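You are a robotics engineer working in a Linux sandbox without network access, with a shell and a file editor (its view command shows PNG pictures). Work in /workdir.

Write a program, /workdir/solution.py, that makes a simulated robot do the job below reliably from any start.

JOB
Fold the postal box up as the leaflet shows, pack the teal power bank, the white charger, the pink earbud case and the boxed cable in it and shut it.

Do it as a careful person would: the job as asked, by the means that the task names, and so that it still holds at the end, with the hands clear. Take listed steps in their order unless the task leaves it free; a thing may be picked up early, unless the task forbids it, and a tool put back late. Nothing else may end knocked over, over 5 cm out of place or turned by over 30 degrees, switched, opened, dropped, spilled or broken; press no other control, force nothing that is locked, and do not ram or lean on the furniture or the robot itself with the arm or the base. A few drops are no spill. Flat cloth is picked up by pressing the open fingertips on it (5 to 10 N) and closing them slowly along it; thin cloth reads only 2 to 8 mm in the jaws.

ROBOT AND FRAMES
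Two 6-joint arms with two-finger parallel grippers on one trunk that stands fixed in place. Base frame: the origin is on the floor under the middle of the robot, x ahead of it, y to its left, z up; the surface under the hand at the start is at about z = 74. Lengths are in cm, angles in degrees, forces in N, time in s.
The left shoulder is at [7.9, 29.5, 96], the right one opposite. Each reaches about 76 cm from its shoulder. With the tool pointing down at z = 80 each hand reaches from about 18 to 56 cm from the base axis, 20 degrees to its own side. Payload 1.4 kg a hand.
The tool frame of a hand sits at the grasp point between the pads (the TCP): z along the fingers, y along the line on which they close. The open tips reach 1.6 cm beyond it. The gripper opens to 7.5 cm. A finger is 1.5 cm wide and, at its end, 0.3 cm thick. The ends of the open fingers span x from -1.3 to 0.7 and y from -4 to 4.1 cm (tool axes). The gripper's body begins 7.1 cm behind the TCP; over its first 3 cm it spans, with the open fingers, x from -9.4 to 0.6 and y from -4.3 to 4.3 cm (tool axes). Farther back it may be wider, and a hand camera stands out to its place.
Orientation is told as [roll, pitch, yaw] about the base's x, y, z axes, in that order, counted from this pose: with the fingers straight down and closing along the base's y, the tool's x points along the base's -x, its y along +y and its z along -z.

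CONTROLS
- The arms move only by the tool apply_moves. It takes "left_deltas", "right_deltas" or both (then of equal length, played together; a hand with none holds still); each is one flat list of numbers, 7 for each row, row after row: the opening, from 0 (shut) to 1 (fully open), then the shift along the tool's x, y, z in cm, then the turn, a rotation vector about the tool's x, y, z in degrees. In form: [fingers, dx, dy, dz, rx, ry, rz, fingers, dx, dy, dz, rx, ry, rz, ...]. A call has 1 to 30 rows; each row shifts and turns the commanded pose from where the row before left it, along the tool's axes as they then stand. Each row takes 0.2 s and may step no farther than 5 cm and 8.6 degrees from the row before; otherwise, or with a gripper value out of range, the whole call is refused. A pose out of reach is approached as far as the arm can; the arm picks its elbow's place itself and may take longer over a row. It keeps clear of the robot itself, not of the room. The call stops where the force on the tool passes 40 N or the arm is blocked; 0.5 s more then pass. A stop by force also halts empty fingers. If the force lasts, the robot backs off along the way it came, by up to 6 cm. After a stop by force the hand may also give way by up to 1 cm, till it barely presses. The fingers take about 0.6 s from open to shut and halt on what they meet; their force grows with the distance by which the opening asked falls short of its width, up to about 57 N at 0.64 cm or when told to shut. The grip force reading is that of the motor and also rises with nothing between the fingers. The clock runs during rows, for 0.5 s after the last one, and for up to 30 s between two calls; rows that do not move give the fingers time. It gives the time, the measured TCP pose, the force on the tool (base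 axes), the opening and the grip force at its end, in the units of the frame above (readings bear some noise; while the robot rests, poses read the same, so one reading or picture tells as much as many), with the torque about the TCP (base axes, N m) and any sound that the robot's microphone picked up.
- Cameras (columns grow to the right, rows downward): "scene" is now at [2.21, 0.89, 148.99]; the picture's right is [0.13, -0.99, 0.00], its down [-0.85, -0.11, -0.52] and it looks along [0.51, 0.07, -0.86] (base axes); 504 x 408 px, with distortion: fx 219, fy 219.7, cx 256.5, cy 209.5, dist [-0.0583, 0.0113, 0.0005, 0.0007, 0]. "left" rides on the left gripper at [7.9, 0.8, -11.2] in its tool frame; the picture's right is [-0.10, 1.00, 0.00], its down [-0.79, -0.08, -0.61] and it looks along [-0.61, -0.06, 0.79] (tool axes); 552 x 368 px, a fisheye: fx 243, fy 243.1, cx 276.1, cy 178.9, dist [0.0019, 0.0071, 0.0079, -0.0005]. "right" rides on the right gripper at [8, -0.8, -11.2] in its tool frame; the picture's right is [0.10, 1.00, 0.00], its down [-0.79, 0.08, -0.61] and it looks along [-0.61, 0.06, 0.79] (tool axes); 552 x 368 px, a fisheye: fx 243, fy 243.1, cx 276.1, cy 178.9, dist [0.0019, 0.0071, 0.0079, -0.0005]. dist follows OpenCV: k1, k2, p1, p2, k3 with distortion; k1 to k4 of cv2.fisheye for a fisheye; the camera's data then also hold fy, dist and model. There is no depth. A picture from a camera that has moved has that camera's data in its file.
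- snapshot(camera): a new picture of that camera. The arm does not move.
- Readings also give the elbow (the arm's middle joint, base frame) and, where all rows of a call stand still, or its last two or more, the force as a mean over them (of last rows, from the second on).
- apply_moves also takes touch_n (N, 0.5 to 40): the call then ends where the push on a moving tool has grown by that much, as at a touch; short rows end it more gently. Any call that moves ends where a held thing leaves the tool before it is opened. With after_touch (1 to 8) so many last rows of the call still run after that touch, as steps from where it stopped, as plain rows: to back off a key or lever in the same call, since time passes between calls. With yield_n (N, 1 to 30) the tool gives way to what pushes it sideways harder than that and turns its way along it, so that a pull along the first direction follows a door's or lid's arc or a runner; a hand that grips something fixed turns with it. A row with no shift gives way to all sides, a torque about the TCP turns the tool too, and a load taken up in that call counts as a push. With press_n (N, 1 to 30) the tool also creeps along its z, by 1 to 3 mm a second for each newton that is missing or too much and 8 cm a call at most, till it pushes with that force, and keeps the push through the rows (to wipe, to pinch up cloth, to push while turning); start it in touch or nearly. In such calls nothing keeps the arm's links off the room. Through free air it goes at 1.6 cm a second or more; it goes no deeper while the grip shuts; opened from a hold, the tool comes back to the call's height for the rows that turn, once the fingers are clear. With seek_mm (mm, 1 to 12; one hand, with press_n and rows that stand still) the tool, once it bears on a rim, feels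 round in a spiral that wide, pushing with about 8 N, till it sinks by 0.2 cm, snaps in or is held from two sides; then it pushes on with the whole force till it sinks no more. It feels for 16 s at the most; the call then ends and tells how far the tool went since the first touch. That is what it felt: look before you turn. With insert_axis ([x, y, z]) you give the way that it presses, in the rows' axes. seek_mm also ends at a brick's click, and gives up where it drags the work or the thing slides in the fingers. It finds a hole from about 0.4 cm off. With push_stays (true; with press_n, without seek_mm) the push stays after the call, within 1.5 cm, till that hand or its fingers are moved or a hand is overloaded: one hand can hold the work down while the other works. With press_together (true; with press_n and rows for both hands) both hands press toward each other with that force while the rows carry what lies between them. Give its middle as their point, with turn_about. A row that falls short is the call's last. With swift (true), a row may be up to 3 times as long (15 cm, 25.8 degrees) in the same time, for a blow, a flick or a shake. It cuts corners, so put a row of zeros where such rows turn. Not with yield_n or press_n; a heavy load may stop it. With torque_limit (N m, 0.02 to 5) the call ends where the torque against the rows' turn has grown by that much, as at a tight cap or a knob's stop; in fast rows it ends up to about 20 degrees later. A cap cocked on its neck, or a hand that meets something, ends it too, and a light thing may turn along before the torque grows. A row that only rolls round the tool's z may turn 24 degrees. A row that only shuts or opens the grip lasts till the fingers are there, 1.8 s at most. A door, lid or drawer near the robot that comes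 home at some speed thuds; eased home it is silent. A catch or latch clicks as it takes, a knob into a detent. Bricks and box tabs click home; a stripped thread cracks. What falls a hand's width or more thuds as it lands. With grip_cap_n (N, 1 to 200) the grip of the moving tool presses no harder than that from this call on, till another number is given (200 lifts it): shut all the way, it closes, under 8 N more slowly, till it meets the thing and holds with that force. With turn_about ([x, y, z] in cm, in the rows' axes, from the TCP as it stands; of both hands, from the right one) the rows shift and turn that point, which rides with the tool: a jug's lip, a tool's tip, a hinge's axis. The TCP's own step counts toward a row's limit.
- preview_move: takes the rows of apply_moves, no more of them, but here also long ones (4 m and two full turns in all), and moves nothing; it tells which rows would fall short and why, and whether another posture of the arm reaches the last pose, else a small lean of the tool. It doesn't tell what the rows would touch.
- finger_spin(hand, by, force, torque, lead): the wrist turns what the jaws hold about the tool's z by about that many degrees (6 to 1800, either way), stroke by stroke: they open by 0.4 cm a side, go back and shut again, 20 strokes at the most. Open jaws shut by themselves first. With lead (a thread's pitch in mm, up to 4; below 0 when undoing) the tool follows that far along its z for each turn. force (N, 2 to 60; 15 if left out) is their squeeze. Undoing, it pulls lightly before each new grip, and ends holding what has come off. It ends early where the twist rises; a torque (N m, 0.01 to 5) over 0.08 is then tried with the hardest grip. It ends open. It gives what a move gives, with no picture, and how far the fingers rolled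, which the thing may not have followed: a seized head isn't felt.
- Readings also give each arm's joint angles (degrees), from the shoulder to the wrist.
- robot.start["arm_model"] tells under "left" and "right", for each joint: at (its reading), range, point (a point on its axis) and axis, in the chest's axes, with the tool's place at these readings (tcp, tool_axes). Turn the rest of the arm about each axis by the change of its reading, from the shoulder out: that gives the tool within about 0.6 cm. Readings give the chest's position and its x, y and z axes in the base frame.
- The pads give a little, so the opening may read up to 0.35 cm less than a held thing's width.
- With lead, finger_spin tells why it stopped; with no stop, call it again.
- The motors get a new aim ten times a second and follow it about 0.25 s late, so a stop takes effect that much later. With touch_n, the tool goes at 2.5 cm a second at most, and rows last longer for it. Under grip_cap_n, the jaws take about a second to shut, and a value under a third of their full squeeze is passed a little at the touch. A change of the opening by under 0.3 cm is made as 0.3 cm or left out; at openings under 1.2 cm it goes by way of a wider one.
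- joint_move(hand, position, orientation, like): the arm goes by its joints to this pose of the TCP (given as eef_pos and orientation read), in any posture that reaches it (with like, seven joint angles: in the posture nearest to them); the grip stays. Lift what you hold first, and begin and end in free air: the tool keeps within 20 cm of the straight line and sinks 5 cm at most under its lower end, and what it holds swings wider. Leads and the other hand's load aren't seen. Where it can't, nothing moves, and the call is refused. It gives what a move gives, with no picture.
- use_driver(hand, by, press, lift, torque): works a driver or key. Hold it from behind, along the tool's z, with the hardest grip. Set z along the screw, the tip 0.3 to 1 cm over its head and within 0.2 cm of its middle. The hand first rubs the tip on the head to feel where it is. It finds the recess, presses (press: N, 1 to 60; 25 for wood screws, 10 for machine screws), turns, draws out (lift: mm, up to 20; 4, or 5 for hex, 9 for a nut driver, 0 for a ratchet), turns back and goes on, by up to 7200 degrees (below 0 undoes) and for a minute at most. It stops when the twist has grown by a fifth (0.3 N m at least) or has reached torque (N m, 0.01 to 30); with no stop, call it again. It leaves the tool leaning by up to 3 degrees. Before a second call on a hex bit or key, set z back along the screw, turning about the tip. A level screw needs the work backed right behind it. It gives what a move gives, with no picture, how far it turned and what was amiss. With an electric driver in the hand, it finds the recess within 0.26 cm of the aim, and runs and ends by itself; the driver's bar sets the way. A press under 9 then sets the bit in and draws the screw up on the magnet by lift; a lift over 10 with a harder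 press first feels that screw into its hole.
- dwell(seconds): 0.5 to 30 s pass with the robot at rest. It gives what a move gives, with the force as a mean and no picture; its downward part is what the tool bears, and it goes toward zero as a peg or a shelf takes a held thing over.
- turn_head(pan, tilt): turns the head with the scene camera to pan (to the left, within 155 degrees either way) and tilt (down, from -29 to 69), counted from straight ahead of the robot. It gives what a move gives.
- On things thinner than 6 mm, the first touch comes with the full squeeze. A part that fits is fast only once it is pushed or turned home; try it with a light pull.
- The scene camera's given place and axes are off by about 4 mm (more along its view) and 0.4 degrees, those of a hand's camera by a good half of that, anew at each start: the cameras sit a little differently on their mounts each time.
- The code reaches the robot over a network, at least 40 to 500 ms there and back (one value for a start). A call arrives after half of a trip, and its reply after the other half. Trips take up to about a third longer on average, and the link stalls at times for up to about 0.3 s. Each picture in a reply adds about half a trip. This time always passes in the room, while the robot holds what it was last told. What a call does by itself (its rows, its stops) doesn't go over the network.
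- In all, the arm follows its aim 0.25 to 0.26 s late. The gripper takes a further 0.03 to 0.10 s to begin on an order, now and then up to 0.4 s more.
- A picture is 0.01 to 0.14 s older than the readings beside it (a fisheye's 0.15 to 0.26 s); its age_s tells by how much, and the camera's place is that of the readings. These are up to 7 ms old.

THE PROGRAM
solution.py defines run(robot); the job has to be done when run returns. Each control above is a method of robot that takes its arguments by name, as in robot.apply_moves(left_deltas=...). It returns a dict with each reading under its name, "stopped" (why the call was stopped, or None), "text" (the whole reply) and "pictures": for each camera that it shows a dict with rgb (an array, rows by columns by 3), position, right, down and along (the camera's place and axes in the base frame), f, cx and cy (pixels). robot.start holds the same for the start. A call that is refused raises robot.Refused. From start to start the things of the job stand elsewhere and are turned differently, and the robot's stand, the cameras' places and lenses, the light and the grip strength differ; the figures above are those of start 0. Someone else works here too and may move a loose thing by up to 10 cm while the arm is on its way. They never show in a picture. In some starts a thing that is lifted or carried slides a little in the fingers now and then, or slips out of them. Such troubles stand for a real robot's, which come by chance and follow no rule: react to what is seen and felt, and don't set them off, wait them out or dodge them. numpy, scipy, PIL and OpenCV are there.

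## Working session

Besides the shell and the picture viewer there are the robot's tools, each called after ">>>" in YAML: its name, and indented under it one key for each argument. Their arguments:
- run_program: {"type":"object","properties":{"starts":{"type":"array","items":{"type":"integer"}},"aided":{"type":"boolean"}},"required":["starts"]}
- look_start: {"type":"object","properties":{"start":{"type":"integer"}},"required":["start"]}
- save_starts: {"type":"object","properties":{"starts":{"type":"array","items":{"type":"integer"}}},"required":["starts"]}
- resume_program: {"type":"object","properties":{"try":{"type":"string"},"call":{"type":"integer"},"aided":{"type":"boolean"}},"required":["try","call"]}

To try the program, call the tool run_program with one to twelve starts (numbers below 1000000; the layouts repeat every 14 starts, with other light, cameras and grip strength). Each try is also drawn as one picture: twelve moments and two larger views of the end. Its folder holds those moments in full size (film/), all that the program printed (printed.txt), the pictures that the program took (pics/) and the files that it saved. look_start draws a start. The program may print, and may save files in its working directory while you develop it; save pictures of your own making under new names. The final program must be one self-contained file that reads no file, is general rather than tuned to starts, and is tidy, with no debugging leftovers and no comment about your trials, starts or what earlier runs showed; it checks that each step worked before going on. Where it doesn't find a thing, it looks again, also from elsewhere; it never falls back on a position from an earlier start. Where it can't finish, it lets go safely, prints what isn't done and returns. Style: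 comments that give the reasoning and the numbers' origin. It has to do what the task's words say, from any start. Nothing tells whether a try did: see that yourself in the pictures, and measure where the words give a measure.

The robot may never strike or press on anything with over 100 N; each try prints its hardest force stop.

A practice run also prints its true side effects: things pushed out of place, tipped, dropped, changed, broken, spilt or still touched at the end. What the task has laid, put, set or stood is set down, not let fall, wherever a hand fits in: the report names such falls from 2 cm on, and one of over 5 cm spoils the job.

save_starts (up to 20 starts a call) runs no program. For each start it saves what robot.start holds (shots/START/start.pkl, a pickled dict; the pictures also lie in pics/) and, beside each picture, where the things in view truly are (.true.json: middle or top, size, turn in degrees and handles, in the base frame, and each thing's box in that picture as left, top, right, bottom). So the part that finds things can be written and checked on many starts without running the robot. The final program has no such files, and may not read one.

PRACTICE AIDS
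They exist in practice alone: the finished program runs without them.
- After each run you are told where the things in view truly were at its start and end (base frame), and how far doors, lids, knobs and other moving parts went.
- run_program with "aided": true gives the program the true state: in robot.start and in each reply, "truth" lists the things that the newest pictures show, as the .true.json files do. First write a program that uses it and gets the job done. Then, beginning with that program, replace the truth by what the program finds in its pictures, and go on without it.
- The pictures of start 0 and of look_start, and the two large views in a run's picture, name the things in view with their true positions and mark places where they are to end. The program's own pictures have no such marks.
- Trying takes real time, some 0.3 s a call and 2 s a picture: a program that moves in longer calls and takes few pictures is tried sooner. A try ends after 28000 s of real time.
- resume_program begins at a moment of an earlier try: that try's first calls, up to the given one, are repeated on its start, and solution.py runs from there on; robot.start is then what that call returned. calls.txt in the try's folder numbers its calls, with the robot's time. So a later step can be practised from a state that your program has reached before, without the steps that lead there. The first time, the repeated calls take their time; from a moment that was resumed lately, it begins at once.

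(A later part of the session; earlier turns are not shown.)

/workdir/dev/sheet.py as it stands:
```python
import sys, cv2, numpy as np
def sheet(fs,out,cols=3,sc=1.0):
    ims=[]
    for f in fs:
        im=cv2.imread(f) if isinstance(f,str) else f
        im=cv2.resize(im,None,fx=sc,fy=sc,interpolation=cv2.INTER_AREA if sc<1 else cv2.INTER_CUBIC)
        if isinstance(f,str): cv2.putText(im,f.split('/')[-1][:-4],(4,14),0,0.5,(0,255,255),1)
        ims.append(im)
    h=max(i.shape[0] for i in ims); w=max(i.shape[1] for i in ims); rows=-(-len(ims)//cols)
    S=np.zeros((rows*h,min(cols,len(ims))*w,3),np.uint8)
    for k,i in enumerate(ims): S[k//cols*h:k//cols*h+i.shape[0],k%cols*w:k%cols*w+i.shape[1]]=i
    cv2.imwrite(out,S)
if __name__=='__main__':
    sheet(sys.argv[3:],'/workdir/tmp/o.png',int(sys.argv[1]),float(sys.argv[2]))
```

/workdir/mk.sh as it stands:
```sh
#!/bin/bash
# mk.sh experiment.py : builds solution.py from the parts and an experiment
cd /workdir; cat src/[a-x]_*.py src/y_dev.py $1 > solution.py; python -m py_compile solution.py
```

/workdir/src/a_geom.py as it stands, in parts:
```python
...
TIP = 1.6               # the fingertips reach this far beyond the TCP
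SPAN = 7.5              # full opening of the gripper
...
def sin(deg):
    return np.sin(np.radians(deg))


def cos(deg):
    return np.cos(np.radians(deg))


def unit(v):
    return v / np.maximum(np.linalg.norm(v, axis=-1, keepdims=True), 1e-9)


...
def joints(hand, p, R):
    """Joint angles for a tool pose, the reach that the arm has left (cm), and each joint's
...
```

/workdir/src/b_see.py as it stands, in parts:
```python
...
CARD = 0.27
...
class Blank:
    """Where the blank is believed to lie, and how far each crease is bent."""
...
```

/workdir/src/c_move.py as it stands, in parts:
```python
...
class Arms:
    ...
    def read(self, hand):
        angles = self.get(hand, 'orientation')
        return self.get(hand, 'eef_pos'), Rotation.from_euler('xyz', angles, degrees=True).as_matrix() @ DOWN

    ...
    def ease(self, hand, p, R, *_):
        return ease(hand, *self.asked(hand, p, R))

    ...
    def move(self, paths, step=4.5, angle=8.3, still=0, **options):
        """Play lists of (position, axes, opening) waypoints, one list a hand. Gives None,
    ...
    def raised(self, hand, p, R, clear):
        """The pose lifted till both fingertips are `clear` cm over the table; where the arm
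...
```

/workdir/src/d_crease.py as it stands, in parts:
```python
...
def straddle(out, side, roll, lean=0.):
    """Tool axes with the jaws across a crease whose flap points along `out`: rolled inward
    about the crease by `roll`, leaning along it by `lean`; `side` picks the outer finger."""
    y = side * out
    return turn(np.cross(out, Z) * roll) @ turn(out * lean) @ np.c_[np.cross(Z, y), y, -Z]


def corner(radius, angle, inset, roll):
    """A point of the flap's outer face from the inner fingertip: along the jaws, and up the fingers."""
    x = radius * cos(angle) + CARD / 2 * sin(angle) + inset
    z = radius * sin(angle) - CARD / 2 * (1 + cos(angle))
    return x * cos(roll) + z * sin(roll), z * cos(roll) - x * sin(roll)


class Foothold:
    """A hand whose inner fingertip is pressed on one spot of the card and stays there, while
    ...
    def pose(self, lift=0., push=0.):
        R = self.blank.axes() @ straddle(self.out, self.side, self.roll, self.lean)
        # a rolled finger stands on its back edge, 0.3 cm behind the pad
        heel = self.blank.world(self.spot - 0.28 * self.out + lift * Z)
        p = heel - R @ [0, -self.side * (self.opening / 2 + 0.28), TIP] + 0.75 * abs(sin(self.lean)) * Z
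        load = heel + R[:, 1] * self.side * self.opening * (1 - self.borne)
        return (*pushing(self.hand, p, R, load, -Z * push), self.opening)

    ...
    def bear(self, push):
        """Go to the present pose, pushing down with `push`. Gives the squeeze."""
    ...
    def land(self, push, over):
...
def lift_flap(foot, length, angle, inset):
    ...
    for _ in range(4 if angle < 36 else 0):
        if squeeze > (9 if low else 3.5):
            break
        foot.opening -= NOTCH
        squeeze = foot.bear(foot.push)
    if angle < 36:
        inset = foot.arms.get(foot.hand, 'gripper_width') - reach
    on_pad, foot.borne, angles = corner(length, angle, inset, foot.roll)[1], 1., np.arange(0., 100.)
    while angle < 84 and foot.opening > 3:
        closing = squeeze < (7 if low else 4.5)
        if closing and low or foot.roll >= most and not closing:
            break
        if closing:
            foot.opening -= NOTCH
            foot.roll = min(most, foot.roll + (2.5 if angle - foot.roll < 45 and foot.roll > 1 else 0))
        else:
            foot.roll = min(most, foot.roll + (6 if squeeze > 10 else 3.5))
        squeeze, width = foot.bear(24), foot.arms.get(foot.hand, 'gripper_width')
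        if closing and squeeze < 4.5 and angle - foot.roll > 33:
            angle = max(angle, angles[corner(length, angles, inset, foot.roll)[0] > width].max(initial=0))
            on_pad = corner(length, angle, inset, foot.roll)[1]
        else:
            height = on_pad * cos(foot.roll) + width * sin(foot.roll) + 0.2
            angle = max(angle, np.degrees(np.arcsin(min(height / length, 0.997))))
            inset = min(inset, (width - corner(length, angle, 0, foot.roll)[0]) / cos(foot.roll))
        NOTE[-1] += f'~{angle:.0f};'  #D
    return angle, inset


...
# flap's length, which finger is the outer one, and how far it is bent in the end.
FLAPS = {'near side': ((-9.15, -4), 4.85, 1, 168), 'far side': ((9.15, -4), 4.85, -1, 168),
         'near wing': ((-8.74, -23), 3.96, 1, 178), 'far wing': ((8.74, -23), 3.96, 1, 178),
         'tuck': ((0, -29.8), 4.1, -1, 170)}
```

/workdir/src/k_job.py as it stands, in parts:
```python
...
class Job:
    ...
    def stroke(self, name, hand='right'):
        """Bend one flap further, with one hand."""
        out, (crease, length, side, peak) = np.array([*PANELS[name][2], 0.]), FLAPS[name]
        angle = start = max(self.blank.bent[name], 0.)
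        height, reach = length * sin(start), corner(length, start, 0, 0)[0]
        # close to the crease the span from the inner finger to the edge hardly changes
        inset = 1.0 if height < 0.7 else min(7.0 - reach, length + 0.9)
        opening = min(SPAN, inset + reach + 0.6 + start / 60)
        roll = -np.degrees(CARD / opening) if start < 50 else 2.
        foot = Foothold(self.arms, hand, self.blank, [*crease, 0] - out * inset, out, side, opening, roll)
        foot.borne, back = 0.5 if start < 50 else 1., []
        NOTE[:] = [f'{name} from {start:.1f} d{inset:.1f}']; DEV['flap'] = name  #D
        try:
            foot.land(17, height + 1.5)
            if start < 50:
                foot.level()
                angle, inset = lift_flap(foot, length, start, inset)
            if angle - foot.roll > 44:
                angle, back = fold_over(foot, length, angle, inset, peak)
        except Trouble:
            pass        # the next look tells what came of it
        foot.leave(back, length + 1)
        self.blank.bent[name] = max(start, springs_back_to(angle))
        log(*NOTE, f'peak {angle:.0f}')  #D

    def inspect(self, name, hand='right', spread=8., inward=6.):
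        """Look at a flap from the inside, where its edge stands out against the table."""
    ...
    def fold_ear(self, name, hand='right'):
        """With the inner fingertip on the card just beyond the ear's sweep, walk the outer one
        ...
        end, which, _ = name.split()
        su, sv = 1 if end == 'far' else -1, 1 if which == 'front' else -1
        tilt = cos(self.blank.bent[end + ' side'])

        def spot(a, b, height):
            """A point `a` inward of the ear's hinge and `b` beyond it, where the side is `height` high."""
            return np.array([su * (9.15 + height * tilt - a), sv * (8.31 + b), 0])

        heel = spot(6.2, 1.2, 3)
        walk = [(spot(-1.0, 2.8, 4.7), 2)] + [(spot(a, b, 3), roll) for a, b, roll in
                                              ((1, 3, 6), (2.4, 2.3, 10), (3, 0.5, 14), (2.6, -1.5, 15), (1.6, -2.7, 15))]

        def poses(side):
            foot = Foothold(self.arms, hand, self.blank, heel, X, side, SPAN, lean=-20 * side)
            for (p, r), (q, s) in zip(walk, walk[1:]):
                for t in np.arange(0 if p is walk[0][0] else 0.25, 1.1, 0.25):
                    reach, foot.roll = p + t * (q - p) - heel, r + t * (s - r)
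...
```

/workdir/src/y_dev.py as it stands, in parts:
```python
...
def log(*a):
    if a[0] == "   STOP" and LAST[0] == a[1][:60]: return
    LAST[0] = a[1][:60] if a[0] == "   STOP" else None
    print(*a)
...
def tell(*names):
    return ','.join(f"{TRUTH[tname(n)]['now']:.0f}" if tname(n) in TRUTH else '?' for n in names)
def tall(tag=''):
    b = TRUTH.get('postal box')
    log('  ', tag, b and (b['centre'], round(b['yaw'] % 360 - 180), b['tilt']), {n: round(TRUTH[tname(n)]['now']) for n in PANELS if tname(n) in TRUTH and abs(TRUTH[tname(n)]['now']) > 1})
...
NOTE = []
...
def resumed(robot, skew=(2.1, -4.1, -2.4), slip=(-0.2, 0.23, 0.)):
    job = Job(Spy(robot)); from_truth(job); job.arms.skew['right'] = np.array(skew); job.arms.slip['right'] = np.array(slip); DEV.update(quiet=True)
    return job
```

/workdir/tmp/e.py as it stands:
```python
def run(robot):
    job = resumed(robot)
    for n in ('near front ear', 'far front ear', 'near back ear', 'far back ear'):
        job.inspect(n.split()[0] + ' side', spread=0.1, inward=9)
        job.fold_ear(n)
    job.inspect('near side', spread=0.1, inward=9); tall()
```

>>> resume_program:
  try: "runs/049_start0"
  call: 710
  aided: true

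```text
start 0: the program ran to its end; ended at 627 s after 133 calls; force stops 1, the hardest at 40 N; side effects: none; picture: runs/050_start0/film.png
truly, at the start (base frame, cm): postal box middle [42.1, -12.9, 74.1], turned 176.0 degrees; teal power bank middle [62.7, 11.8, 75.7], turned 148.0 degrees; postal box inside top [42.0, -13.1, 74.3], turned 176.0 degrees; white charger middle [55.9, 16.0, 75.7], turned 148.0 degrees; pink earbud case middle [49.6, 20.0, 75.7], turned 148.0 degrees; boxed cable middle [42.8, 24.2, 75.6], turned 148.0 degrees; postal box right side middle [30.5, -12.1, 74.1], turned to 0.0 degrees (shut 90.0, open 0.0); postal box right front ear middle [31.3, -0.9, 74.1], turned to -0.0 degrees (shut 90.0, open 0.0); postal box front wall middle [42.8, -1.8, 74.1], turned to -0.0 degrees (shut 90.0, open 0.0); postal box wall top middle [43.0, 0.9, 74.1], turned to -0.0 degrees (shut 90.0, open 0.0); postal box inner wall middle [43.2, 3.6, 74.1], turned to 0.0 degrees (shut 90.0, open 0.0); postal box right back ear middle [29.8, -23.1, 74.1], turned to 0.0 degrees (shut 90.0, open 0.0); postal box back wall middle [41.3, -23.9, 74.1], turned to -0.0 degrees (shut 90.0, open 0.0); work tray middle [52.9, 18.4, 74.3], turned 148.0 degrees; postal box left side middle [53.6, -13.7, 74.1], turned to 0.0 degrees (shut 90.0, open 0.0); postal box left front ear middle [54.4, -2.5, 74.1], turned to -0.0 degrees (shut 90.0, open 0.0)
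truly, at the end (base frame, cm): postal box middle [35.9, -16.0, 74.2], turned 178.0 degrees; teal power bank middle [62.7, 11.8, 75.7], turned 148.0 degrees; postal box inside top [35.9, -16.1, 74.3], turned 178.0 degrees; white charger middle [55.9, 16.0, 75.7], turned 148.0 degrees; pink earbud case middle [49.6, 20.0, 75.7], turned 148.0 degrees; boxed cable middle [42.8, 24.2, 75.6], turned 148.0 degrees; postal box left side middle [45.4, -16.2, 76.5], turned to 80.9 degrees (shut 90.0, open 0.0); postal box left back ear middle [44.8, -27.2, 76.6], turned to 6.8 degrees (shut 90.0, open 0.0); postal box back wall middle [35.6, -27.0, 74.2], turned to -0.0 degrees (shut 90.0, open 0.0); postal box right side middle [26.4, -15.7, 76.5], turned to 82.5 degrees (shut 90.0, open 0.0); postal box right back ear middle [26.7, -26.7, 76.6], turned to 11.7 degrees (shut 90.0, open 0.0); postal box left front ear middle [45.5, -5.0, 76.6], turned to 4.5 degrees (shut 90.0, open 0.0); postal box front wall middle [36.2, -4.9, 74.2], turned to 0.0 degrees (shut 90.0, open 0.0); postal box lid middle [35.3, -37.6, 74.1], turned to 0.0 degrees (shut 90.0, open 0.0); postal box wall top middle [36.2, -2.2, 74.2], turned to -0.0 degrees (shut 90.0, open 0.0); postal box left lid wing middle [45.8, -38.2, 74.2], turned to 0.4 degrees (shut 90.0, open 0.0)
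truly, parts that move: postal box right side turns from 90 (shut) to 0 (open) degrees: 0 at the start, 0 to 140.5 on the way, 82.5 at the end; postal box right front ear turns from 90 (shut) to 0 (open) degrees: -0 at the start, -12.7 to 20.8 on the way, 5.4 at the end; postal box front wall turns from 90 (shut) to 0 (open) degrees: -0 at the start, -7 to 0.5 on the way, 0 at the end; postal box wall top turns from 90 (shut) to 0 (open) degrees: -0 at the start, -0.3 to 4.4 on the way, -0 at the end; postal box inner wall turns from 90 (shut) to 0 (open) degrees: 0 at the start, -0.1 to 1.5 on the way, 1.1 at the end; postal box right back ear turns from 90 (shut) to 0 (open) degrees: 0 at the start, -12.7 to 26.8 on the way, 11.7 at the end; postal box back wall turns from 90 (shut) to 0 (open) degrees: -0 at the start, -10.4 to 1.5 on the way, -0 at the end; postal box left side turns from 90 (shut) to 0 (open) degrees: 0 at the start, 0 to 137.5 on the way, 80.9 at the end
near front ear side 1 z0.1 r4:1,82 S-3 w6.5 r6:13,87 S-1 w5.5 r8:20,92 S1 w4.8 r10:20,99 S14 w4.2 r12:21,106 S8 w3.7 r14:21,110 S9 w3.7 N24 r14:20,111 S7 w4.1 r15:8,110 S2 w4.7 r15:8,103 S2 w5.5 r15:8,97 S0 w6.2 -> 6,83
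far front ear side -1 z0.3 r4:11,83 S1 w6.6 r6:17,90 S-2 w5.5 r8:20,95 S1 w4.8 r10:20,100 S10 w4.1 r12:17,105 S5 w3.6 r14:17,109 S4 w3.6 N9 r14:7,111 S1 w3.9 N10 r15:6,109 S-0 w4.6 r15:6,103 S-3 w5.4 r15:6,97 S2 w6.2 -> 5,81
near back ear side 1 z0.1 r4:6,82 S1 w6.6 r6:14,90 S1 w5.5 r8:22,96 S4 w4.8 r10:25,102 S9 w4.1 r12:26,106 S8 w3.7 r14:27,113 S7 w3.7 r14:26,112 S7 w4.0 r15:26,108 S4 w4.7 N13 r15:24,101 S2 w5.5 r15:12,94 S2 w6.2 -> 12,83
far back ear side 1 z0.2 r4:3,80 S1 w6.6 r6:15,85 S1 w5.6 r8:19,93 S-0 w4.8 r10:22,100 S16 w4.3 r12:16,103 S4 w3.6 N13 r14:16,109 S4 w3.7 N12 r14:10,110 S3 w4.0 N12 r15:9,109 S2 w4.7 r15:9,102 S1 w5.5 N11 r15:7,96 S2 w6.2 -> 7,81
    ([35.9, -16.0, 74.2], -2, 0) {'inner wall': 1, 'near side': 82, 'near front ear': 5, 'near back ear': 12, 'far side': 81, 'far front ear': 4, 'far back ear': 7}
```

```bash
cd /workdir; ls runs/050_start0/pics/*.png | head -30 | xargs -n1 basename | tr '\n' ' '; python dev/sheet.py 4 0.6 $(ls runs/050_start0/pics/*right.png | sed -n 5,12p)
```

```text
759_right.png 760_scene.png 761_left.png 762_right.png 764_right.png 766_right.png 771_right.png 773_right.png 775_right.png 777_right.png 779_right.png 781_right.png 783_right.png 785_right.png 787_right.png 789_right.png 791_right.png 793_right.png 797_right.png 799_right.png 804_right.png 806_right.png 808_right.png 810_right.png 812_right.png 814_right.png 816_right.png 818_right.png 820_right.png 822_right.png 
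```

View /workdir/tmp/o.png

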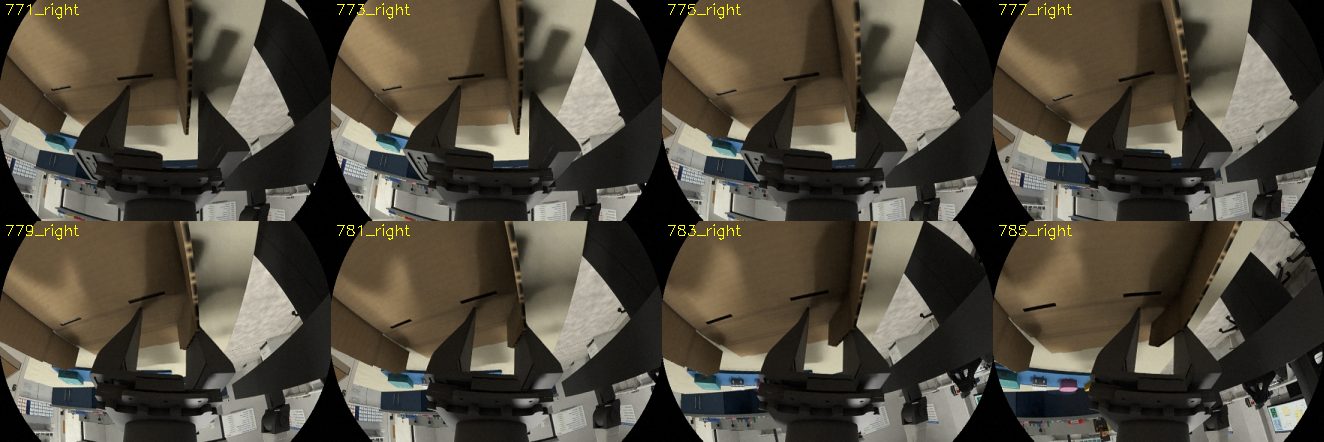

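```bash
cd /workdir; cat > dev/ear.py <<'EOF'
exec(open('src/a_geom.py').read()); exec(open('src/b_see.py').read()); exec(open('src/c_move.py').read()); exec(open('src/d_crease.py').read())
# ear frame: X=inward(a), Y=b (near front ear, side=+1 -> wedge trailing)
d=np.arange(0,7,0.1); F=[]
for dd in d:
    for x in (0.7,-0.6-dd):
        for y in (0,0.3+0.2*dd): F.append((x,y,TIP-dd))
    for t in (.25,.5,.75):
        for y in (0,0.3+0.2*dd): F.append((0.7+t*(-1.3-dd),y,TIP-dd))
F=np.array(F)
def fingers(A,B,roll,lean,side):
    r=np.array([B[0]-A[0],B[1]-A[1],0]); out=unit(r); w=np.linalg.norm(r)/cos(roll)
    R=straddle(out,side,roll,-side*lean); heel=np.array([*A,CARD])-0.28*out
    p=heel-R@[0,-side*(w/2+.28),TIP]+0.75*abs(sin(lean))*Z
    f=lambda s:p+(np.c_[F[:,0],s*side*(w/2+F[:,1]),F[:,2]])@R.T
    return f(-1),f(1),w,np.degrees(np.arctan2(-out[1],-out[0]))
def touch(P):
    r=np.hypot(P[:,0],P[:,1]); ok=(P[:,2]<4.85)&(P[:,2]>0.55)&(r<5.9); ph=np.degrees(np.arctan2(P[:,0],P[:,1])); ph=np.where(ph<-150,ph+360,ph)
    if not ok.any(): return -99,0,0
    k=np.argmax(np.where(ok,ph,-999)); return ph[k],r[k],P[k,2]
def show(A,walk,side):
    print('A',A,'side',side); s=''
    for (B,roll,lean) in walk:
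        a,b,w,sp=fingers(A,B,roll,lean,side); ph,r,z=touch(b); ok=(a[:,2]<4.85)&(a[:,2]>0.55); ra=np.hypot(a[ok,0],a[ok,1]); near=abs(np.degrees(np.arctan2(a[ok,0],a[ok,1]))-ph)<15
        s+=f'  [w{w:.1f} s{sp:.0f} phi{ph:.0f} r{r:.1f} z{z:.1f} A{ra[near].min() if near.any() else 9:.1f}]'
    print(s)
if __name__=='__main__':
    show((6.2,1.2),[((-.7,2.8),2,20),((1,3),6,20),((2.4,2.3),10,20),((3,.5),14,20),((2.6,-1.5),15,20),((1.6,-2.7),15,20)],1)
    for A in [(6.2,2.8),(6.3,2.0)]:
      for side,l in ((1,0),(-1,45),(-1,35)):
        show(A,[((-.8,4.2),2,l),((1,4.4),2,l),((2.6,3.6),2,l),((3.7,2.2),4,l),((4.2,0.5),10,l),((3.9,-1.4),15,l+side*10),((3.1,-2.8),18,l+side*20),((2.3,-3.4),20,l+side*22)],side)
EOF
python dev/ear.py
```

```text
A (6.2, 1.2) side 1
  [w7.1 s-13 phi-0 r5.1 z4.8 A9.0]  [w5.5 s-19 phi37 r1.1 z4.8 A9.0]  [w4.0 s-16 phi87 r2.4 z4.8 A6.0]  [w3.4 s12 phi114 r3.5 z4.8 A9.0]  [w4.7 s37 phi131 r4.7 z4.8 A9.0]  [w6.2 s40 phi159 r1.5 z4.8 A9.0]
A (6.2, 2.8) side 1
  [w7.1 s-11 phi-3 r5.9 z4.0 A9.0]  [w5.4 s-17 phi15 r5.2 z4.8 A9.0]  [w3.7 s-13 phi42 r3.9 z4.8 A7.8]  [w2.6 s13 phi69 r4.4 z4.8 A6.7]  [w3.1 s49 phi93 r4.5 z4.8 A9.0]  [w5.0 s61 phi115 r4.8 z1.7 A9.0]  [w6.7 s61 phi137 r3.7 z3.0 A9.0]  [w7.8 s58 phi153 r3.1 z4.8 A9.0]
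A (6.2, 2.8) side -1
  [w7.1 s-11 phi-4 r5.9 z3.2 A9.0]  [w5.4 s-17 phi15 r5.8 z4.8 A9.0]  [w3.7 s-13 phi40 r4.1 z4.8 A8.2]  [w2.6 s13 phi65 r4.5 z4.8 A6.8]  [w3.1 s49 phi89 r4.4 z1.9 A9.0]  [w5.0 s61 phi114 r3.5 z1.7 A9.0]  [w6.7 s61 phi143 r2.7 z4.8 A9.0]  [w7.8 s58 phi158 r3.0 z4.8 A9.0]
A (6.2, 2.8) side -1
  [w7.1 s-11 phi-3 r5.9 z4.5 A9.0]  [w5.4 s-17 phi15 r5.1 z4.7 A9.0]  [w3.7 s-13 phi45 r3.5 z4.8 A7.4]  [w2.6 s13 phi74 r4.4 z4.7 A6.8]  [w3.1 s49 phi93 r4.9 z4.8 A9.0]  [w5.0 s61 phi114 r3.5 z1.7 A9.0]  [w6.7 s61 phi140 r3.6 z2.6 A9.0]  [w7.8 s58 phi155 r3.7 z3.2 A9.0]
A (6.3, 2.0) side 1
  [w7.4 s-17 phi-1 r5.9 z4.2 A9.0]  [w5.8 s-24 phi17 r5.9 z3.4 A9.0]  [w4.0 s-23 phi40 r3.8 z4.8 A9.7]  [w2.6 s-4 phi69 r4.2 z4.8 A6.4]  [w2.6 s36 phi94 r4.3 z4.8 A9.0]  [w4.3 s55 phi116 r4.7 z1.5 A9.0]  [w6.1 s56 phi137 r3.7 z2.8 A9.0]  [w7.2 s53 phi152 r3.0 z4.8 A9.0]
A (6.3, 2.0) side -1
  [w7.4 s-17 phi-2 r5.9 z3.3 A9.0]  [w5.8 s-24 phi17 r5.8 z4.8 A9.0]  [w4.0 s-23 phi39 r4.1 z4.8 A10.0]  [w2.6 s-4 phi66 r4.3 z4.8 A6.5]  [w2.6 s36 phi90 r4.3 z1.8 A6.8]  [w4.3 s55 phi114 r4.6 z2.3 A9.0]  [w6.1 s56 phi141 r2.5 z4.8 A9.0]  [w7.2 s53 phi157 r2.9 z4.8 A9.0]
A (6.3, 2.0) side -1
  [w7.4 s-17 phi-1 r5.9 z4.6 A9.0]  [w5.8 s-24 phi16 r5.9 z3.6 A9.0]  [w4.0 s-23 phi42 r3.4 z4.8 A9.2]  [w2.6 s-4 phi74 r4.0 z4.7 A6.5]  [w2.6 s36 phi95 r4.7 z4.8 A9.0]  [w4.3 s55 phi114 r4.6 z2.1 A9.0]  [w6.1 s56 phi139 r3.6 z2.3 A9.0]  [w7.2 s53 phi154 r3.6 z2.9 A9.0]
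```

```bash
cd /workdir; python - <<'EOF'
s=open('src/k_job.py').read()
i=s.index("        heel = spot(6.2, 1.2, 3)")
s=s[:i]+'''        heel = spot(6.5, 2, 3)

        def steps(side):
            """A finger is a wedge with one upright edge. That edge leads at first; later the
            hand leans so that neither edge touches the ear close to its hinge."""
            for a, b, roll, lean in EAR_WALK:
                reach = spot(a, b, 4) - heel
                yield (unit(reach), min(SPAN, np.linalg.norm(reach) / cos(roll)), roll,
                       -side * (lean if side == -su * sv else 35 - lean))

        def room(side):
            feet = [Foothold(self.arms, hand, self.blank, heel, out, side, *rest) for out, *rest in steps(side)]
            return min(12, *(self.arms.ease(hand, *foot.pose()) for foot in feet)) - 0.5 * side * su * sv

        side = max((1, -1), key=room)
        NOTE[:] = [f'{name} side {side} {room(1):.0f} {room(-1):.0f}']; DEV['flap'] = f'{name},{end} side'  #D
        walk, back = list(steps(side)), []
        foot = Foothold(self.arms, hand, self.blank, heel, walk[0][0], side, *walk[0][1:])
        foot.land(18, 6)
        for foot.out, foot.opening, foot.roll, foot.lean in walk[1:]:
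            foot.bear(18)
            back.insert(0, foot.pose(-foot.depth, 18))
        self.arms.move({hand: back[1:6] + [(*self.arms.raised(hand, *back[5][:2], 6.5), None)]}, step=2.5)
        log(*NOTE, '->', tell(name, end + ' side'))  #D
'''
open('src/k_job.py','w').write(s)
s=open('src/d_crease.py').read()
s+='''
# The outer fingertip's way round an ear's hinge: inward of it, beyond it, roll and lean.
EAR_WALK = [(-0.8, 4.2, 2, 0), (0.1, 4.3, 2, 0), (1, 4.4, 2, 0), (1.8, 4.1, 2, 0), (2.6, 3.6, 2, 0), (3.2, 3, 3, 0), (3.7, 2.2, 4, 0),
            (4.1, 1.3, 7, 0), (4.2, 0.5, 10, 0), (4.1, -0.5, 13, 5), (3.9, -1.4, 15, 10), (3.5, -2.1, 17, 15), (3.1, -2.8, 18, 20), (2.3, -3.4, 20, 22)]
'''
open('src/d_crease.py','w').write(s)
EOF
./mk.sh tmp/e.py
```

```text
(no output)
```

>>> resume_program:
  try: "runs/049_start0"
  call: 710
  aided: true

```text
start 0: the program crashed; ended at 597 s after 102 calls; force stops 0; side effects: return box back is still touched; return box right back ear is still touched; picture: runs/051_start0/film.png
truly, at the start (base frame, cm): postal box middle [42.1, -12.9, 74.1], turned 176.0 degrees; teal power bank middle [62.7, 11.8, 75.7], turned 148.0 degrees; postal box inside top [42.0, -13.1, 74.3], turned 176.0 degrees; white charger middle [55.9, 16.0, 75.7], turned 148.0 degrees; pink earbud case middle [49.6, 20.0, 75.7], turned 148.0 degrees; boxed cable middle [42.8, 24.2, 75.6], turned 148.0 degrees; postal box right side middle [30.5, -12.1, 74.1], turned to 0.0 degrees (shut 90.0, open 0.0); postal box right front ear middle [31.3, -0.9, 74.1], turned to -0.0 degrees (shut 90.0, open 0.0); postal box front wall middle [42.8, -1.8, 74.1], turned to -0.0 degrees (shut 90.0, open 0.0); postal box wall top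 middle [43.0, 0.9, 74.1], turned to -0.0 degrees (shut 90.0, open 0.0); postal box inner wall middle [43.2, 3.6, 74.1], turned to 0.0 degrees (shut 90.0, open 0.0); postal box right back ear middle [29.8, -23.1, 74.1], turned to 0.0 degrees (shut 90.0, open 0.0); postal box back wall middle [41.3, -23.9, 74.1], turned to -0.0 degrees (shut 90.0, open 0.0); work tray middle [52.9, 18.4, 74.3], turned 148.0 degrees; postal box left side middle [53.6, -13.7, 74.1], turned to 0.0 degrees (shut 90.0, open 0.0); postal box left front ear middle [54.4, -2.5, 74.1], turned to -0.0 degrees (shut 90.0, open 0.0)
truly, at the end (base frame, cm): postal box middle [39.1, -16.6, 74.1], turned -174.0 degrees; teal power bank middle [62.7, 11.8, 75.7], turned 148.0 degrees; postal box inside top [39.1, -16.8, 74.3], turned -174.0 degrees; white charger middle [55.9, 16.0, 75.7], turned 148.0 degrees; pink earbud case middle [49.6, 20.0, 75.7], turned 148.0 degrees; boxed cable middle [42.8, 24.2, 75.6], turned 148.0 degrees; postal box right back ear middle [32.8, -24.8, 77.0], turned to 108.9 degrees (shut 90.0, open 0.0); postal box back wall middle [40.2, -27.6, 74.1], turned to 0.0 degrees (shut 90.0, open 0.0); postal box right side middle [29.5, -17.7, 76.5], turned to 78.9 degrees (shut 90.0, open 0.0); postal box lid middle [41.3, -38.1, 74.2], turned to 0.1 degrees (shut 90.0, open 0.0); postal box right lid wing middle [30.9, -39.6, 74.2], turned to 0.2 degrees (shut 90.0, open 0.0); postal box left back ear middle [51.2, -26.4, 75.6], turned to 0.1 degrees (shut 90.0, open 0.0); postal box left side middle [50.1, -15.5, 75.6], turned to 36.5 degrees (shut 90.0, open 0.0); postal box right front ear middle [31.4, -8.5, 77.1], turned to 79.1 degrees (shut 90.0, open 0.0);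 postal box left lid wing middle [51.9, -37.3, 74.2], turned to 0.7 degrees (shut 90.0, open 0.0); postal box front wall middle [37.9, -5.6, 74.2], turned to 0.0 degrees (shut 90.0, open 0.0)
truly, parts that move: postal box right side turns from 90 (shut) to 0 (open) degrees: 0 at the start, 0 to 86.6 on the way, 78.9 at the end; postal box right front ear turns from 90 (shut) to 0 (open) degrees: -0 at the start, -0 to 152 on the way, 79.1 at the end; postal box front wall turns from 90 (shut) to 0 (open) degrees: -0 at the start, -0.1 to 0.9 on the way, 0 at the end; postal box wall top turns from 90 (shut) to 0 (open) degrees: -0 at the start, -0.1 to 0.6 on the way, 0.6 at the end; postal box inner wall turns from 90 (shut) to 0 (open) degrees: 0 at the start, -0.1 to 0 on the way, -0 at the end; postal box right back ear turns from 90 (shut) to 0 (open) degrees: 0 at the start, -0.4 to 108.9 on the way, 108.9 at the end; postal box back wall turns from 90 (shut) to 0 (open) degrees: -0 at the start, -0.2 to 0.4 on the way, 0 at the end; postal box left side turns from 90 (shut) to 0 (open) degrees: 0 at the start, 0 to 80.8 on the way, 36.5 at the end
near front ear side 1 11 -43 z0.0 r2:0,82 S-1 w6.9 r2:9,82 S-2 w6.1 r2:15,82 S0 w5.3 r2:23,85 S0 w4.4 r3:36,86 S-1 w3.6 r4:55,86 S-0 w2.9 r7:67,85 S4 w3.0 r10:83,84 S1 w2.9 r13:102,82 S-1 w3.6 r15:118,78 S-0 w4.5 r17:130,75 S-3 w5.3 r18:140,73 S-3 w6.2 r20:152,68 S0 w7.3 -> 80,70
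far front ear side -1 -61 12 z0.2 r2:-1,16 S0 w7.0 r2:-1,22 S-1 w6.1 r2:-2,35 S-0 w5.3 r2:-2,36 S0 w4.4 r3:-2,36 S-3 w3.6 r4:-2,36 S-2 w2.9 r7:-2,36 S-2 w2.9 r10:-2,36 S-2 w2.9 r13:-2,36 S2 w3.7 r15:-2,36 S1 w4.5 r17:-2,36 S-2 w5.3 r18:-2,36 S-3 w6.2 N11 r20:-2,36 S1 w7.4 N14 -> -2,36
   STOP bear<fold_ear<run right hand OOR: row 1 (row 1: joint 6 at its end ; short by 0.8 cm and 8.0 degrees)
Traceback (most recent call last):
  File "solution.py", line 927, in run
    job.fold_ear(n)
    ~~~~~~~~~~~~^^^
  File "solution.py", line 827, in fold_ear
    foot.bear(18)
    ~~~~~~~~~^^^^
  File "solution.py", line 574, in bear
    raise Trouble('the hand was stopped')
<run_path>.Trouble: the hand was stopped
```

```bash
cd /workdir; cat > tmp/r.py <<'EOF'
for f in ('a_geom','b_see','c_move','d_crease'): exec(open(f'src/{f}.py').read())
def ear(B,su,sv,side,base=35):
    spot=lambda a,b:np.array([su*(9.15+.6-a),sv*(8.31+b),0]); heel=spot(6.5,2); worst=(99,)
    for a,b,roll,lean in EAR_WALK:
        r=spot(a,b)-heel; f=Foothold(None,'right',B,heel,unit(r),side,min(7.5,np.linalg.norm(r)/cos(roll)),roll,-side*(lean if side==-su*sv else base-lean))
        p,R,_=f.pose(); q,sp,_=joints('right',p,R); e=ease('right',p,R)
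        m=np.minimum(q-[-148,-88,14,-88,2,-118],[173,118,175,88,178,118]-q); worst=min(worst,(round(e),int(np.argmin(m))+1 if sp>0 else 0,b))
    return worst
for c in [(39,-15,0),(39,-16.5,6),(39,-15,-8),(42,-15,0),(36,-15,0),(42,-12,0),(39,-20,0)]:
    B=Blank(*c); print(c,*[f"{n}:{ear(B,su,sv,-su*sv)}{ear(B,su,sv,su*sv)}" for n,su,sv in (('nf',-1,1),('ff',1,1),('nb',-1,-1),('fb',1,-1))])
EOF
python tmp/r.py | sed 's/, /,/g'
```

```text
(39,-15,0) nf:(12,6,-2.8)(-45,6,4.1) ff:(35,4,4.2)(-60,6,-0.5) nb:(-29,6,-2.8)(-5,6,4.1) fb:(4,6,4.1)(-30,6,-1.4)
(39,-16.5,6) nf:(6,6,-2.8)(-40,6,4.1) ff:(38,6,4.1)(-61,6,-3.4) nb:(-21,6,-2.8)(-14,6,4.1) fb:(12,6,4.1)(-38,6,-1.4)
(39,-15,-8) nf:(14,4,-3.4)(-50,6,4.1) ff:(32,4,4.2)(-50,6,-3.4) nb:(-36,6,-2.8)(4,6,4.1) fb:(-3,6,4.1)(-22,6,-1.4)
(42,-15,0) nf:(8,4,-3.4)(-43,6,4.1) ff:(28,4,4.2)(-59,6,-3.4) nb:(-28,6,-2.8)(-5,6,4.1) fb:(4,6,4.1)(-30,6,-1.4)
(36,-15,0) nf:(15,6,-2.8)(-47,6,4.1) ff:(40,4,4.2)(-58,6,-0.5) nb:(-29,6,-2.8)(-6,6,4.1) fb:(4,6,4.1)(-30,6,-1.4)
(42,-12,0) nf:(5,4,-3.4)(-45,6,4.1) ff:(20,4,4.2)(-56,6,-3.4) nb:(-32,6,-2.8)(1,6,4.1) fb:(0,6,4.1)(-26,6,-1.4)
(39,-20,0) nf:(7,6,-2.8)(-41,6,4.1) ff:(39,6,4.1)(-62,6,-3.4) nb:(-21,6,-2.8)(-15,6,4.1) fb:(12,6,4.1)(-38,6,-1.4)
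```

```bash
cd /workdir; cat >> tmp/r.py <<'EOF'
print()
exec(open('dev/ear.py').read().split("if __name__")[0])
EAR_WALK=[(-1.1,2.7,2,0),(-0.4,3.6,2,0),(0.7,3.8,2,0),(1.8,3.6,2,0),(2.8,3.2,2,0),(3.5,2.6,3,0),(4.0,1.6,7,0),(4.2,0.5,10,0),(4.1,-0.5,13,5),(3.9,-1.4,15,10),(3.4,-2.1,17,15),(2.9,-2.6,18,20),(2.3,-3,19,22)]
def ear(B,su,sv,side,base=40):
    spot=lambda a,b:np.array([su*(9.15+.6-a),sv*(8.31+b),0]); heel=spot(6.4,2.5); worst=(99,)
    for a,b,roll,lean in EAR_WALK:
        r=spot(a,b)-heel; f=Foothold(None,'right',B,heel,unit(r),side,min(7.5,np.linalg.norm(r)/cos(roll)),roll,-side*(lean if side==-su*sv else base-lean))
        p,R,_=f.pose(); q,sp,_=joints('right',p,R); e=ease('right',p,R)
        m=np.minimum(q-[-148,-88,14,-88,2,-118],[173,118,175,88,178,118]-q); worst=min(worst,(round(e),int(np.argmin(m))+1 if sp>0 else 0,b))
    return worst
for c in [(39,-15,0),(39,-16.5,6),(39,-15,-8),(39,-12,0),(39,-20,0)]:
    B=Blank(*c); print(c,*[f"{n}:{ear(B,su,sv,-su*sv)}{ear(B,su,sv,su*sv)}" for n,su,sv in (('nf',-1,1),('ff',1,1),('nb',-1,-1),('fb',1,-1))])
show((6.4,2.5),[((a,b),r,l) for a,b,r,l in EAR_WALK],1); show((6.4,2.5),[((a,b),r,40-l) for a,b,r,l in EAR_WALK],-1)
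EOF
python tmp/r.py | sed 's/, /,/g' | tail -10
```

```text
(39,-15,0) nf:(12,6,-2.6)(-39,6,3.6) ff:(32,4,2.7)(-54,6,-3) nb:(-30,6,-1.4)(1,6,3.6) fb:(15,6,3.6)(-39,6,-1.4)
(39,-16.5,6) nf:(6,6,-2.6)(-34,6,3.6) ff:(37,4,2.7)(-60,6,-3) nb:(-21,6,-2.6)(-9,6,3.6) fb:(23,6,3.6)(-46,6,-1.4)
(39,-15,-8) nf:(15,4,-3)(-44,6,3.6) ff:(28,4,2.7)(-48,6,-3) nb:(-39,6,-1.4)(11,6,3.6) fb:(8,6,3.6)(-32,6,-1.4)
(39,-12,0) nf:(12,4,-3)(-41,6,3.6) ff:(26,4,2.7)(-51,6,-3) nb:(-35,6,-1.4)(8,6,3.6) fb:(11,6,3.6)(-35,6,-1.4)
(39,-20,0) nf:(7,6,-2.6)(-35,6,3.6) ff:(39,4,2.7)(-59,6,-3) nb:(-21,6,-2.6)(-9,6,3.6) fb:(23,6,3.6)(-47,6,-1.4)
A (6.4,2.5) side 1
  [w7.5 s-2 phi-9 r5.9 z4.3 A9.0]  [w6.9 s-9 phi1 r5.6 z4.8 A9.0]  [w5.8 s-13 phi13 r4.6 z4.8 A9.0]  [w4.7 s-13 phi32 r3.4 z4.8 A10.6]  [w3.7 s-11 phi49 r3.8 z4.8 A7.3]  [w2.9 s-2 phi63 r4.2 z4.8 A6.6]  [w2.6 s21 phi79 r3.7 z4.8 A6.9]  [w3.0 s42 phi94 r4.4 z4.8 A9.0]  [w3.9 s53 phi105 r4.9 z4.8 A9.0]  [w4.8 s57 phi115 r4.8 z1.7 A9.0]  [w5.7 s57 phi126 r4.7 z2.1 A9.0]  [w6.5 s56 phi137 r3.4 z2.9 A9.0]  [w7.3 s53 phi148 r3.3 z3.3 A9.0]
A (6.4,2.5) side -1
  [w7.5 s-2 phi-9 r5.9 z3.6 A9.0]  [w6.9 s-9 phi1 r5.8 z4.8 A9.0]  [w5.8 s-13 phi13 r4.8 z4.8 A9.0]  [w4.7 s-13 phi32 r3.3 z4.8 A9.0]  [w3.7 s-11 phi49 r3.7 z4.8 A7.3]  [w2.9 s-2 phi64 r4.1 z4.8 A6.7]  [w2.6 s21 phi79 r4.0 z4.8 A6.9]  [w3.0 s42 phi91 r4.6 z4.7 A9.0]  [w3.9 s53 phi102 r4.5 z2.0 A9.0]  [w4.8 s57 phi114 r4.6 z2.3 A9.0]  [w5.7 s57 phi128 r3.4 z2.2 A9.0]  [w6.5 s56 phi139 r3.3 z2.5 A9.0]  [w7.3 s53 phi152 r2.6 z4.8 A9.0]
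```

```bash
cd /workdir; python - <<'EOF'
s=open('src/d_crease.py').read()
i=s.index("EAR_WALK = ")
s=s[:i]+'''EAR_WALK = [(-1.3, 2.6, 2, 0), (-0.4, 3.6, 2, 0), (0.7, 3.8, 2, 0), (1.8, 3.6, 2, 0), (2.8, 3.2, 2, 0), (3.5, 2.6, 3, 0), (4, 1.6, 7, 0),
            (4.2, 0.5, 10, 0), (4.1, -0.5, 13, 5), (3.9, -1.4, 15, 10), (3.4, -2.1, 17, 15), (2.9, -2.6, 18, 20), (2.2, -3.1, 19, 22)]
'''
s=s.replace("4.85, 1, 168), 'far side': ((9.15, -4), 4.85, -1, 168)","4.85, 1, 142), 'far side': ((9.15, -4), 4.85, -1, 142)")
s=s.replace("'tuck': ((0, -29.8), 4.1, -1, 170)}","'tuck': ((0, -29.8), 4.1, -1, 170), 'inner wall': ((-1, 13.8), 4.82, 1, 0)}")
# closing rule at high roll, stop at 78
s=s.replace('''    while angle < 84 and foot.opening > 3:
        closing = squeeze < (7 if low else 4.5)
        if closing and low or foot.roll >= most and not closing:
            break''','''    slack = 0.
    while angle < (84 if foot.roll < 20 else 78) and foot.opening > 3:
        # far rolled, friction in the jaws hides the squeeze: go by how the span has shrunk
        closing = squeeze < (7 if low else 4.5) if foot.roll < 20 or low else slack > 0.12
        if closing and low or foot.roll >= most:
            break''')
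s=s.replace('''            inset = min(inset, (width - corner(length, angle, 0, foot.roll)[0]) / cos(foot.roll))
''','''            if closing or foot.roll < 20:
                inset = min(inset, (width - corner(length, angle, 0, foot.roll)[0]) / cos(foot.roll))
        slack = width - corner(length, angle, inset, foot.roll)[0]
''')
open('src/d_crease.py','w').write(s)
s=open('src/k_job.py').read()
s=s.replace("heel = spot(6.5, 2, 3)","heel = spot(6.2, 2.5, 4)").replace("35 - lean","40 - lean")
s=s.replace("NOTE[:] = [f'{name} from {start:.1f} d{inset:.1f}']; DEV['flap'] = name","NOTE[:] = [f'{name} from {start:.1f} d{inset:.1f}']; DEV['flap'] = name.replace('inner wall', 'wall top,inner wall')")
s=s.replace("angle = start = max(self.blank.bent[name], 0.)","angle = start = max(self.blank.bent[name] + self.blank.bent['wall top'] * (name == 'inner wall'), 0.)")
s=s.replace("if angle - foot.roll > 44:","if angle - foot.roll > 44 and foot.roll < 20:")
open('src/k_job.py','w').write(s)
EOF
cat > tmp/e.py <<'EOF'
def run(robot):
    job = resumed(robot)
    for k in range(3):
        job.inspect('inner wall', spread=0.1, inward=2)
        if job.blank.bent['inner wall'] + job.blank.bent['wall top'] > 17: break
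        job.stroke('inner wall')
    for n in ('near front ear', 'far front ear'):
        job.inspect(n.split()[0] + ' side', spread=0.1, inward=9)
        job.fold_ear(n)
    job.inspect('inner wall', spread=0.1, inward=2); tall()
EOF
./mk.sh tmp/e.py
```

```text
(no output)
```

>>> resume_program:
  try: "runs/049_start0"
  call: 710
  aided: true

```text
start 0: the program ran to its end; ended at 642 s after 169 calls; force stops 0; side effects: none; picture: runs/052_start0/film.png
truly, at the start (base frame, cm): postal box middle [42.1, -12.9, 74.1], turned 176.0 degrees; teal power bank middle [62.7, 11.8, 75.7], turned 148.0 degrees; postal box inside top [42.0, -13.1, 74.3], turned 176.0 degrees; white charger middle [55.9, 16.0, 75.7], turned 148.0 degrees; pink earbud case middle [49.6, 20.0, 75.7], turned 148.0 degrees; boxed cable middle [42.8, 24.2, 75.6], turned 148.0 degrees; postal box right side middle [30.5, -12.1, 74.1], turned to 0.0 degrees (shut 90.0, open 0.0); postal box right front ear middle [31.3, -0.9, 74.1], turned to -0.0 degrees (shut 90.0, open 0.0); postal box front wall middle [42.8, -1.8, 74.1], turned to -0.0 degrees (shut 90.0, open 0.0); postal box wall top middle [43.0, 0.9, 74.1], turned to -0.0 degrees (shut 90.0, open 0.0); postal box inner wall middle [43.2, 3.6, 74.1], turned to 0.0 degrees (shut 90.0, open 0.0); postal box right back ear middle [29.8, -23.1, 74.1], turned to 0.0 degrees (shut 90.0, open 0.0); postal box back wall middle [41.3, -23.9, 74.1], turned to -0.0 degrees (shut 90.0, open 0.0); work tray middle [52.9, 18.4, 74.3], turned 148.0 degrees; postal box left side middle [53.6, -13.7, 74.1], turned to 0.0 degrees (shut 90.0, open 0.0); postal box left front ear middle [54.4, -2.5, 74.1], turned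 to -0.0 degrees (shut 90.0, open 0.0)
truly, at the end (base frame, cm): postal box middle [37.8, -17.5, 74.1], turned 180.0 degrees; teal power bank middle [62.7, 11.8, 75.7], turned 148.0 degrees; postal box inside top [37.8, -17.6, 74.3], turned 180.0 degrees; white charger middle [55.9, 16.0, 75.7], turned 148.0 degrees; pink earbud case middle [49.6, 20.0, 75.7], turned 148.0 degrees; boxed cable middle [42.8, 24.2, 75.6], turned 148.0 degrees; postal box wall top middle [37.9, -3.7, 74.2], turned to 15.2 degrees (shut 90.0, open 0.0); postal box inner wall middle [37.9, -1.1, 74.9], turned to -0.6 degrees (shut 90.0, open 0.0); postal box front wall middle [37.9, -6.4, 74.2], turned to 0.0 degrees (shut 90.0, open 0.0); postal box right front ear middle [30.6, -8.4, 77.3], turned to 75.5 degrees (shut 90.0, open 0.0); postal box left front ear middle [45.2, -8.4, 77.4], turned to 75.1 degrees (shut 90.0, open 0.0); postal box right side middle [27.8, -17.4, 76.4], turned to 70.9 degrees (shut 90.0, open 0.0); postal box left side middle [47.8, -17.5, 76.4], turned to 69.5 degrees (shut 90.0, open 0.0); postal box back wall middle [37.7, -28.5, 74.1], turned to 0.0 degrees (shut 90.0, open 0.0); postal box right back ear middle [27.8, -28.4, 76.4], turned to 0.3 degrees (shut 90.0, open 0.0); postal box left back ear middle [47.7, -28.6, 76.4], turned to -0.6 degrees (shut 90.0, open 0.0)
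truly, parts that move: postal box right side turns from 90 (shut) to 0 (open) degrees: 0 at the start, 0 to 88.3 on the way, 70.9 at the end; postal box right front ear turns from 90 (shut) to 0 (open) degrees: -0 at the start, -0 to 141 on the way, 75.5 at the end; postal box front wall turns from 90 (shut) to 0 (open) degrees: -0 at the start, -0.2 to 0.2 on the way, 0 at the end; postal box wall top turns from 90 (shut) to 0 (open) degrees: -0 at the start, -0.1 to 43.8 on the way, 15.2 at the end; postal box inner wall turns from 90 (shut) to 0 (open) degrees: 0 at the start, -1.3 to 14.3 on the way, -0.6 at the end; postal box right back ear turns from 90 (shut) to 0 (open) degrees: 0 at the start, 0 to 0.3 on the way, 0.3 at the end; postal box back wall turns from 90 (shut) to 0 (open) degrees: -0 at the start, -0.2 to -0 on the way, 0 at the end; postal box left side turns from 90 (shut) to 0 (open) degrees: 0 at the start, 0 to 88.3 on the way, 69.5 at the end
inner wall from 0.0 d1.0 z0.0 (-1.2) (-1.8) (-1.5) (-1.4) (-1.4) (-1.5) r-2:0,0 S0 w6.5 r-2:1,0 S9 w5.9 r-2:1,0 S9 w5.9 r-2:1,0 S7 w5.5 r-2:1,0 S12 w5.3 r4:5,4 S11 w5.3 N20~6; r10:8,8 S11 w5.3 N20~12; r16:12,11 S10 w5.3 N20~19; r20:14,13 S9 w5.2 N20~23; r23:17,14 S9 w5.2~27; r27:21,14 S8 w5.2 N20~30; r30:25,14 S7 w5.2 N19~34; r34:28,14 S7 w5.2 N19~38; r37:32,14 S4 w5.1 N17~42; peak 42
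inner wall from 8.4 d2.2 z0.1 r-2:10,-1 S-1 w7.5 r-2:10,-1 S2 w7.0 r-2:10,-1 S0 w7.0 r-2:10,-1 S13 w6.9 r4:15,2 S11 w6.9 N19~16; r10:20,6 S8 w6.8 N20~25; r13:23,8 S5 w6.7 N20~30; r17:27,9 S3 w6.6~35; r19:29,11 S8 w6.5~38; r23:32,12 S4 w6.4~43; r26:36,12 S4 w6.3 N19~49; r30:38,12 S4 w6.3 N18~55; r32:40,12 S5 w6.0 N18~56; r36:44,12 S3 w6.0 N20~62; r39:19,-0 S-2 w5.9 N16~68; r42:19,-0 S5 w5.7 N17~70; r45:19,-0 S3 w5.7 N16~78; peak 78
near front ear side 1 7 -37 z0.0 r2:-0,82 S-3 w6.6 N23 r2:7,87 S-2 w5.6 r2:20,88 S-1 w4.5 r2:34,88 S0 w3.5 r3:52,87 S-2 w2.7 r7:69,87 S-2 w2.4 r10:88,87 S-1 w2.8 r13:102,83 S-2 w3.7 r15:114,79 S1 w4.7 r17:125,74 S2 w5.6 r18:132,72 S2 w6.4 r19:141,70 S1 w7.2 -> 76,71
far front ear side -1 -58 12 z0.1 r2:2,80 S-3 w6.6 r2:10,85 S-1 w5.6 r2:24,88 S0 w4.6 r2:40,88 S-1 w3.5 r3:55,86 S1 w2.8 r7:73,86 S-2 w2.4 r10:91,85 S-2 w2.8 r13:104,80 S2 w3.8 r15:116,77 S-2 w4.6 r17:126,73 S-2 w5.6 r18:134,70 S-2 w6.3 N14 r19:142,68 S-4 w7.2 -> 75,70
    ([37.8, -17.5, 74.1], 0, 0) {'wall top': 15, 'near side': 71, 'near front ear': 76, 'far side': 70, 'far front ear': 75}
```

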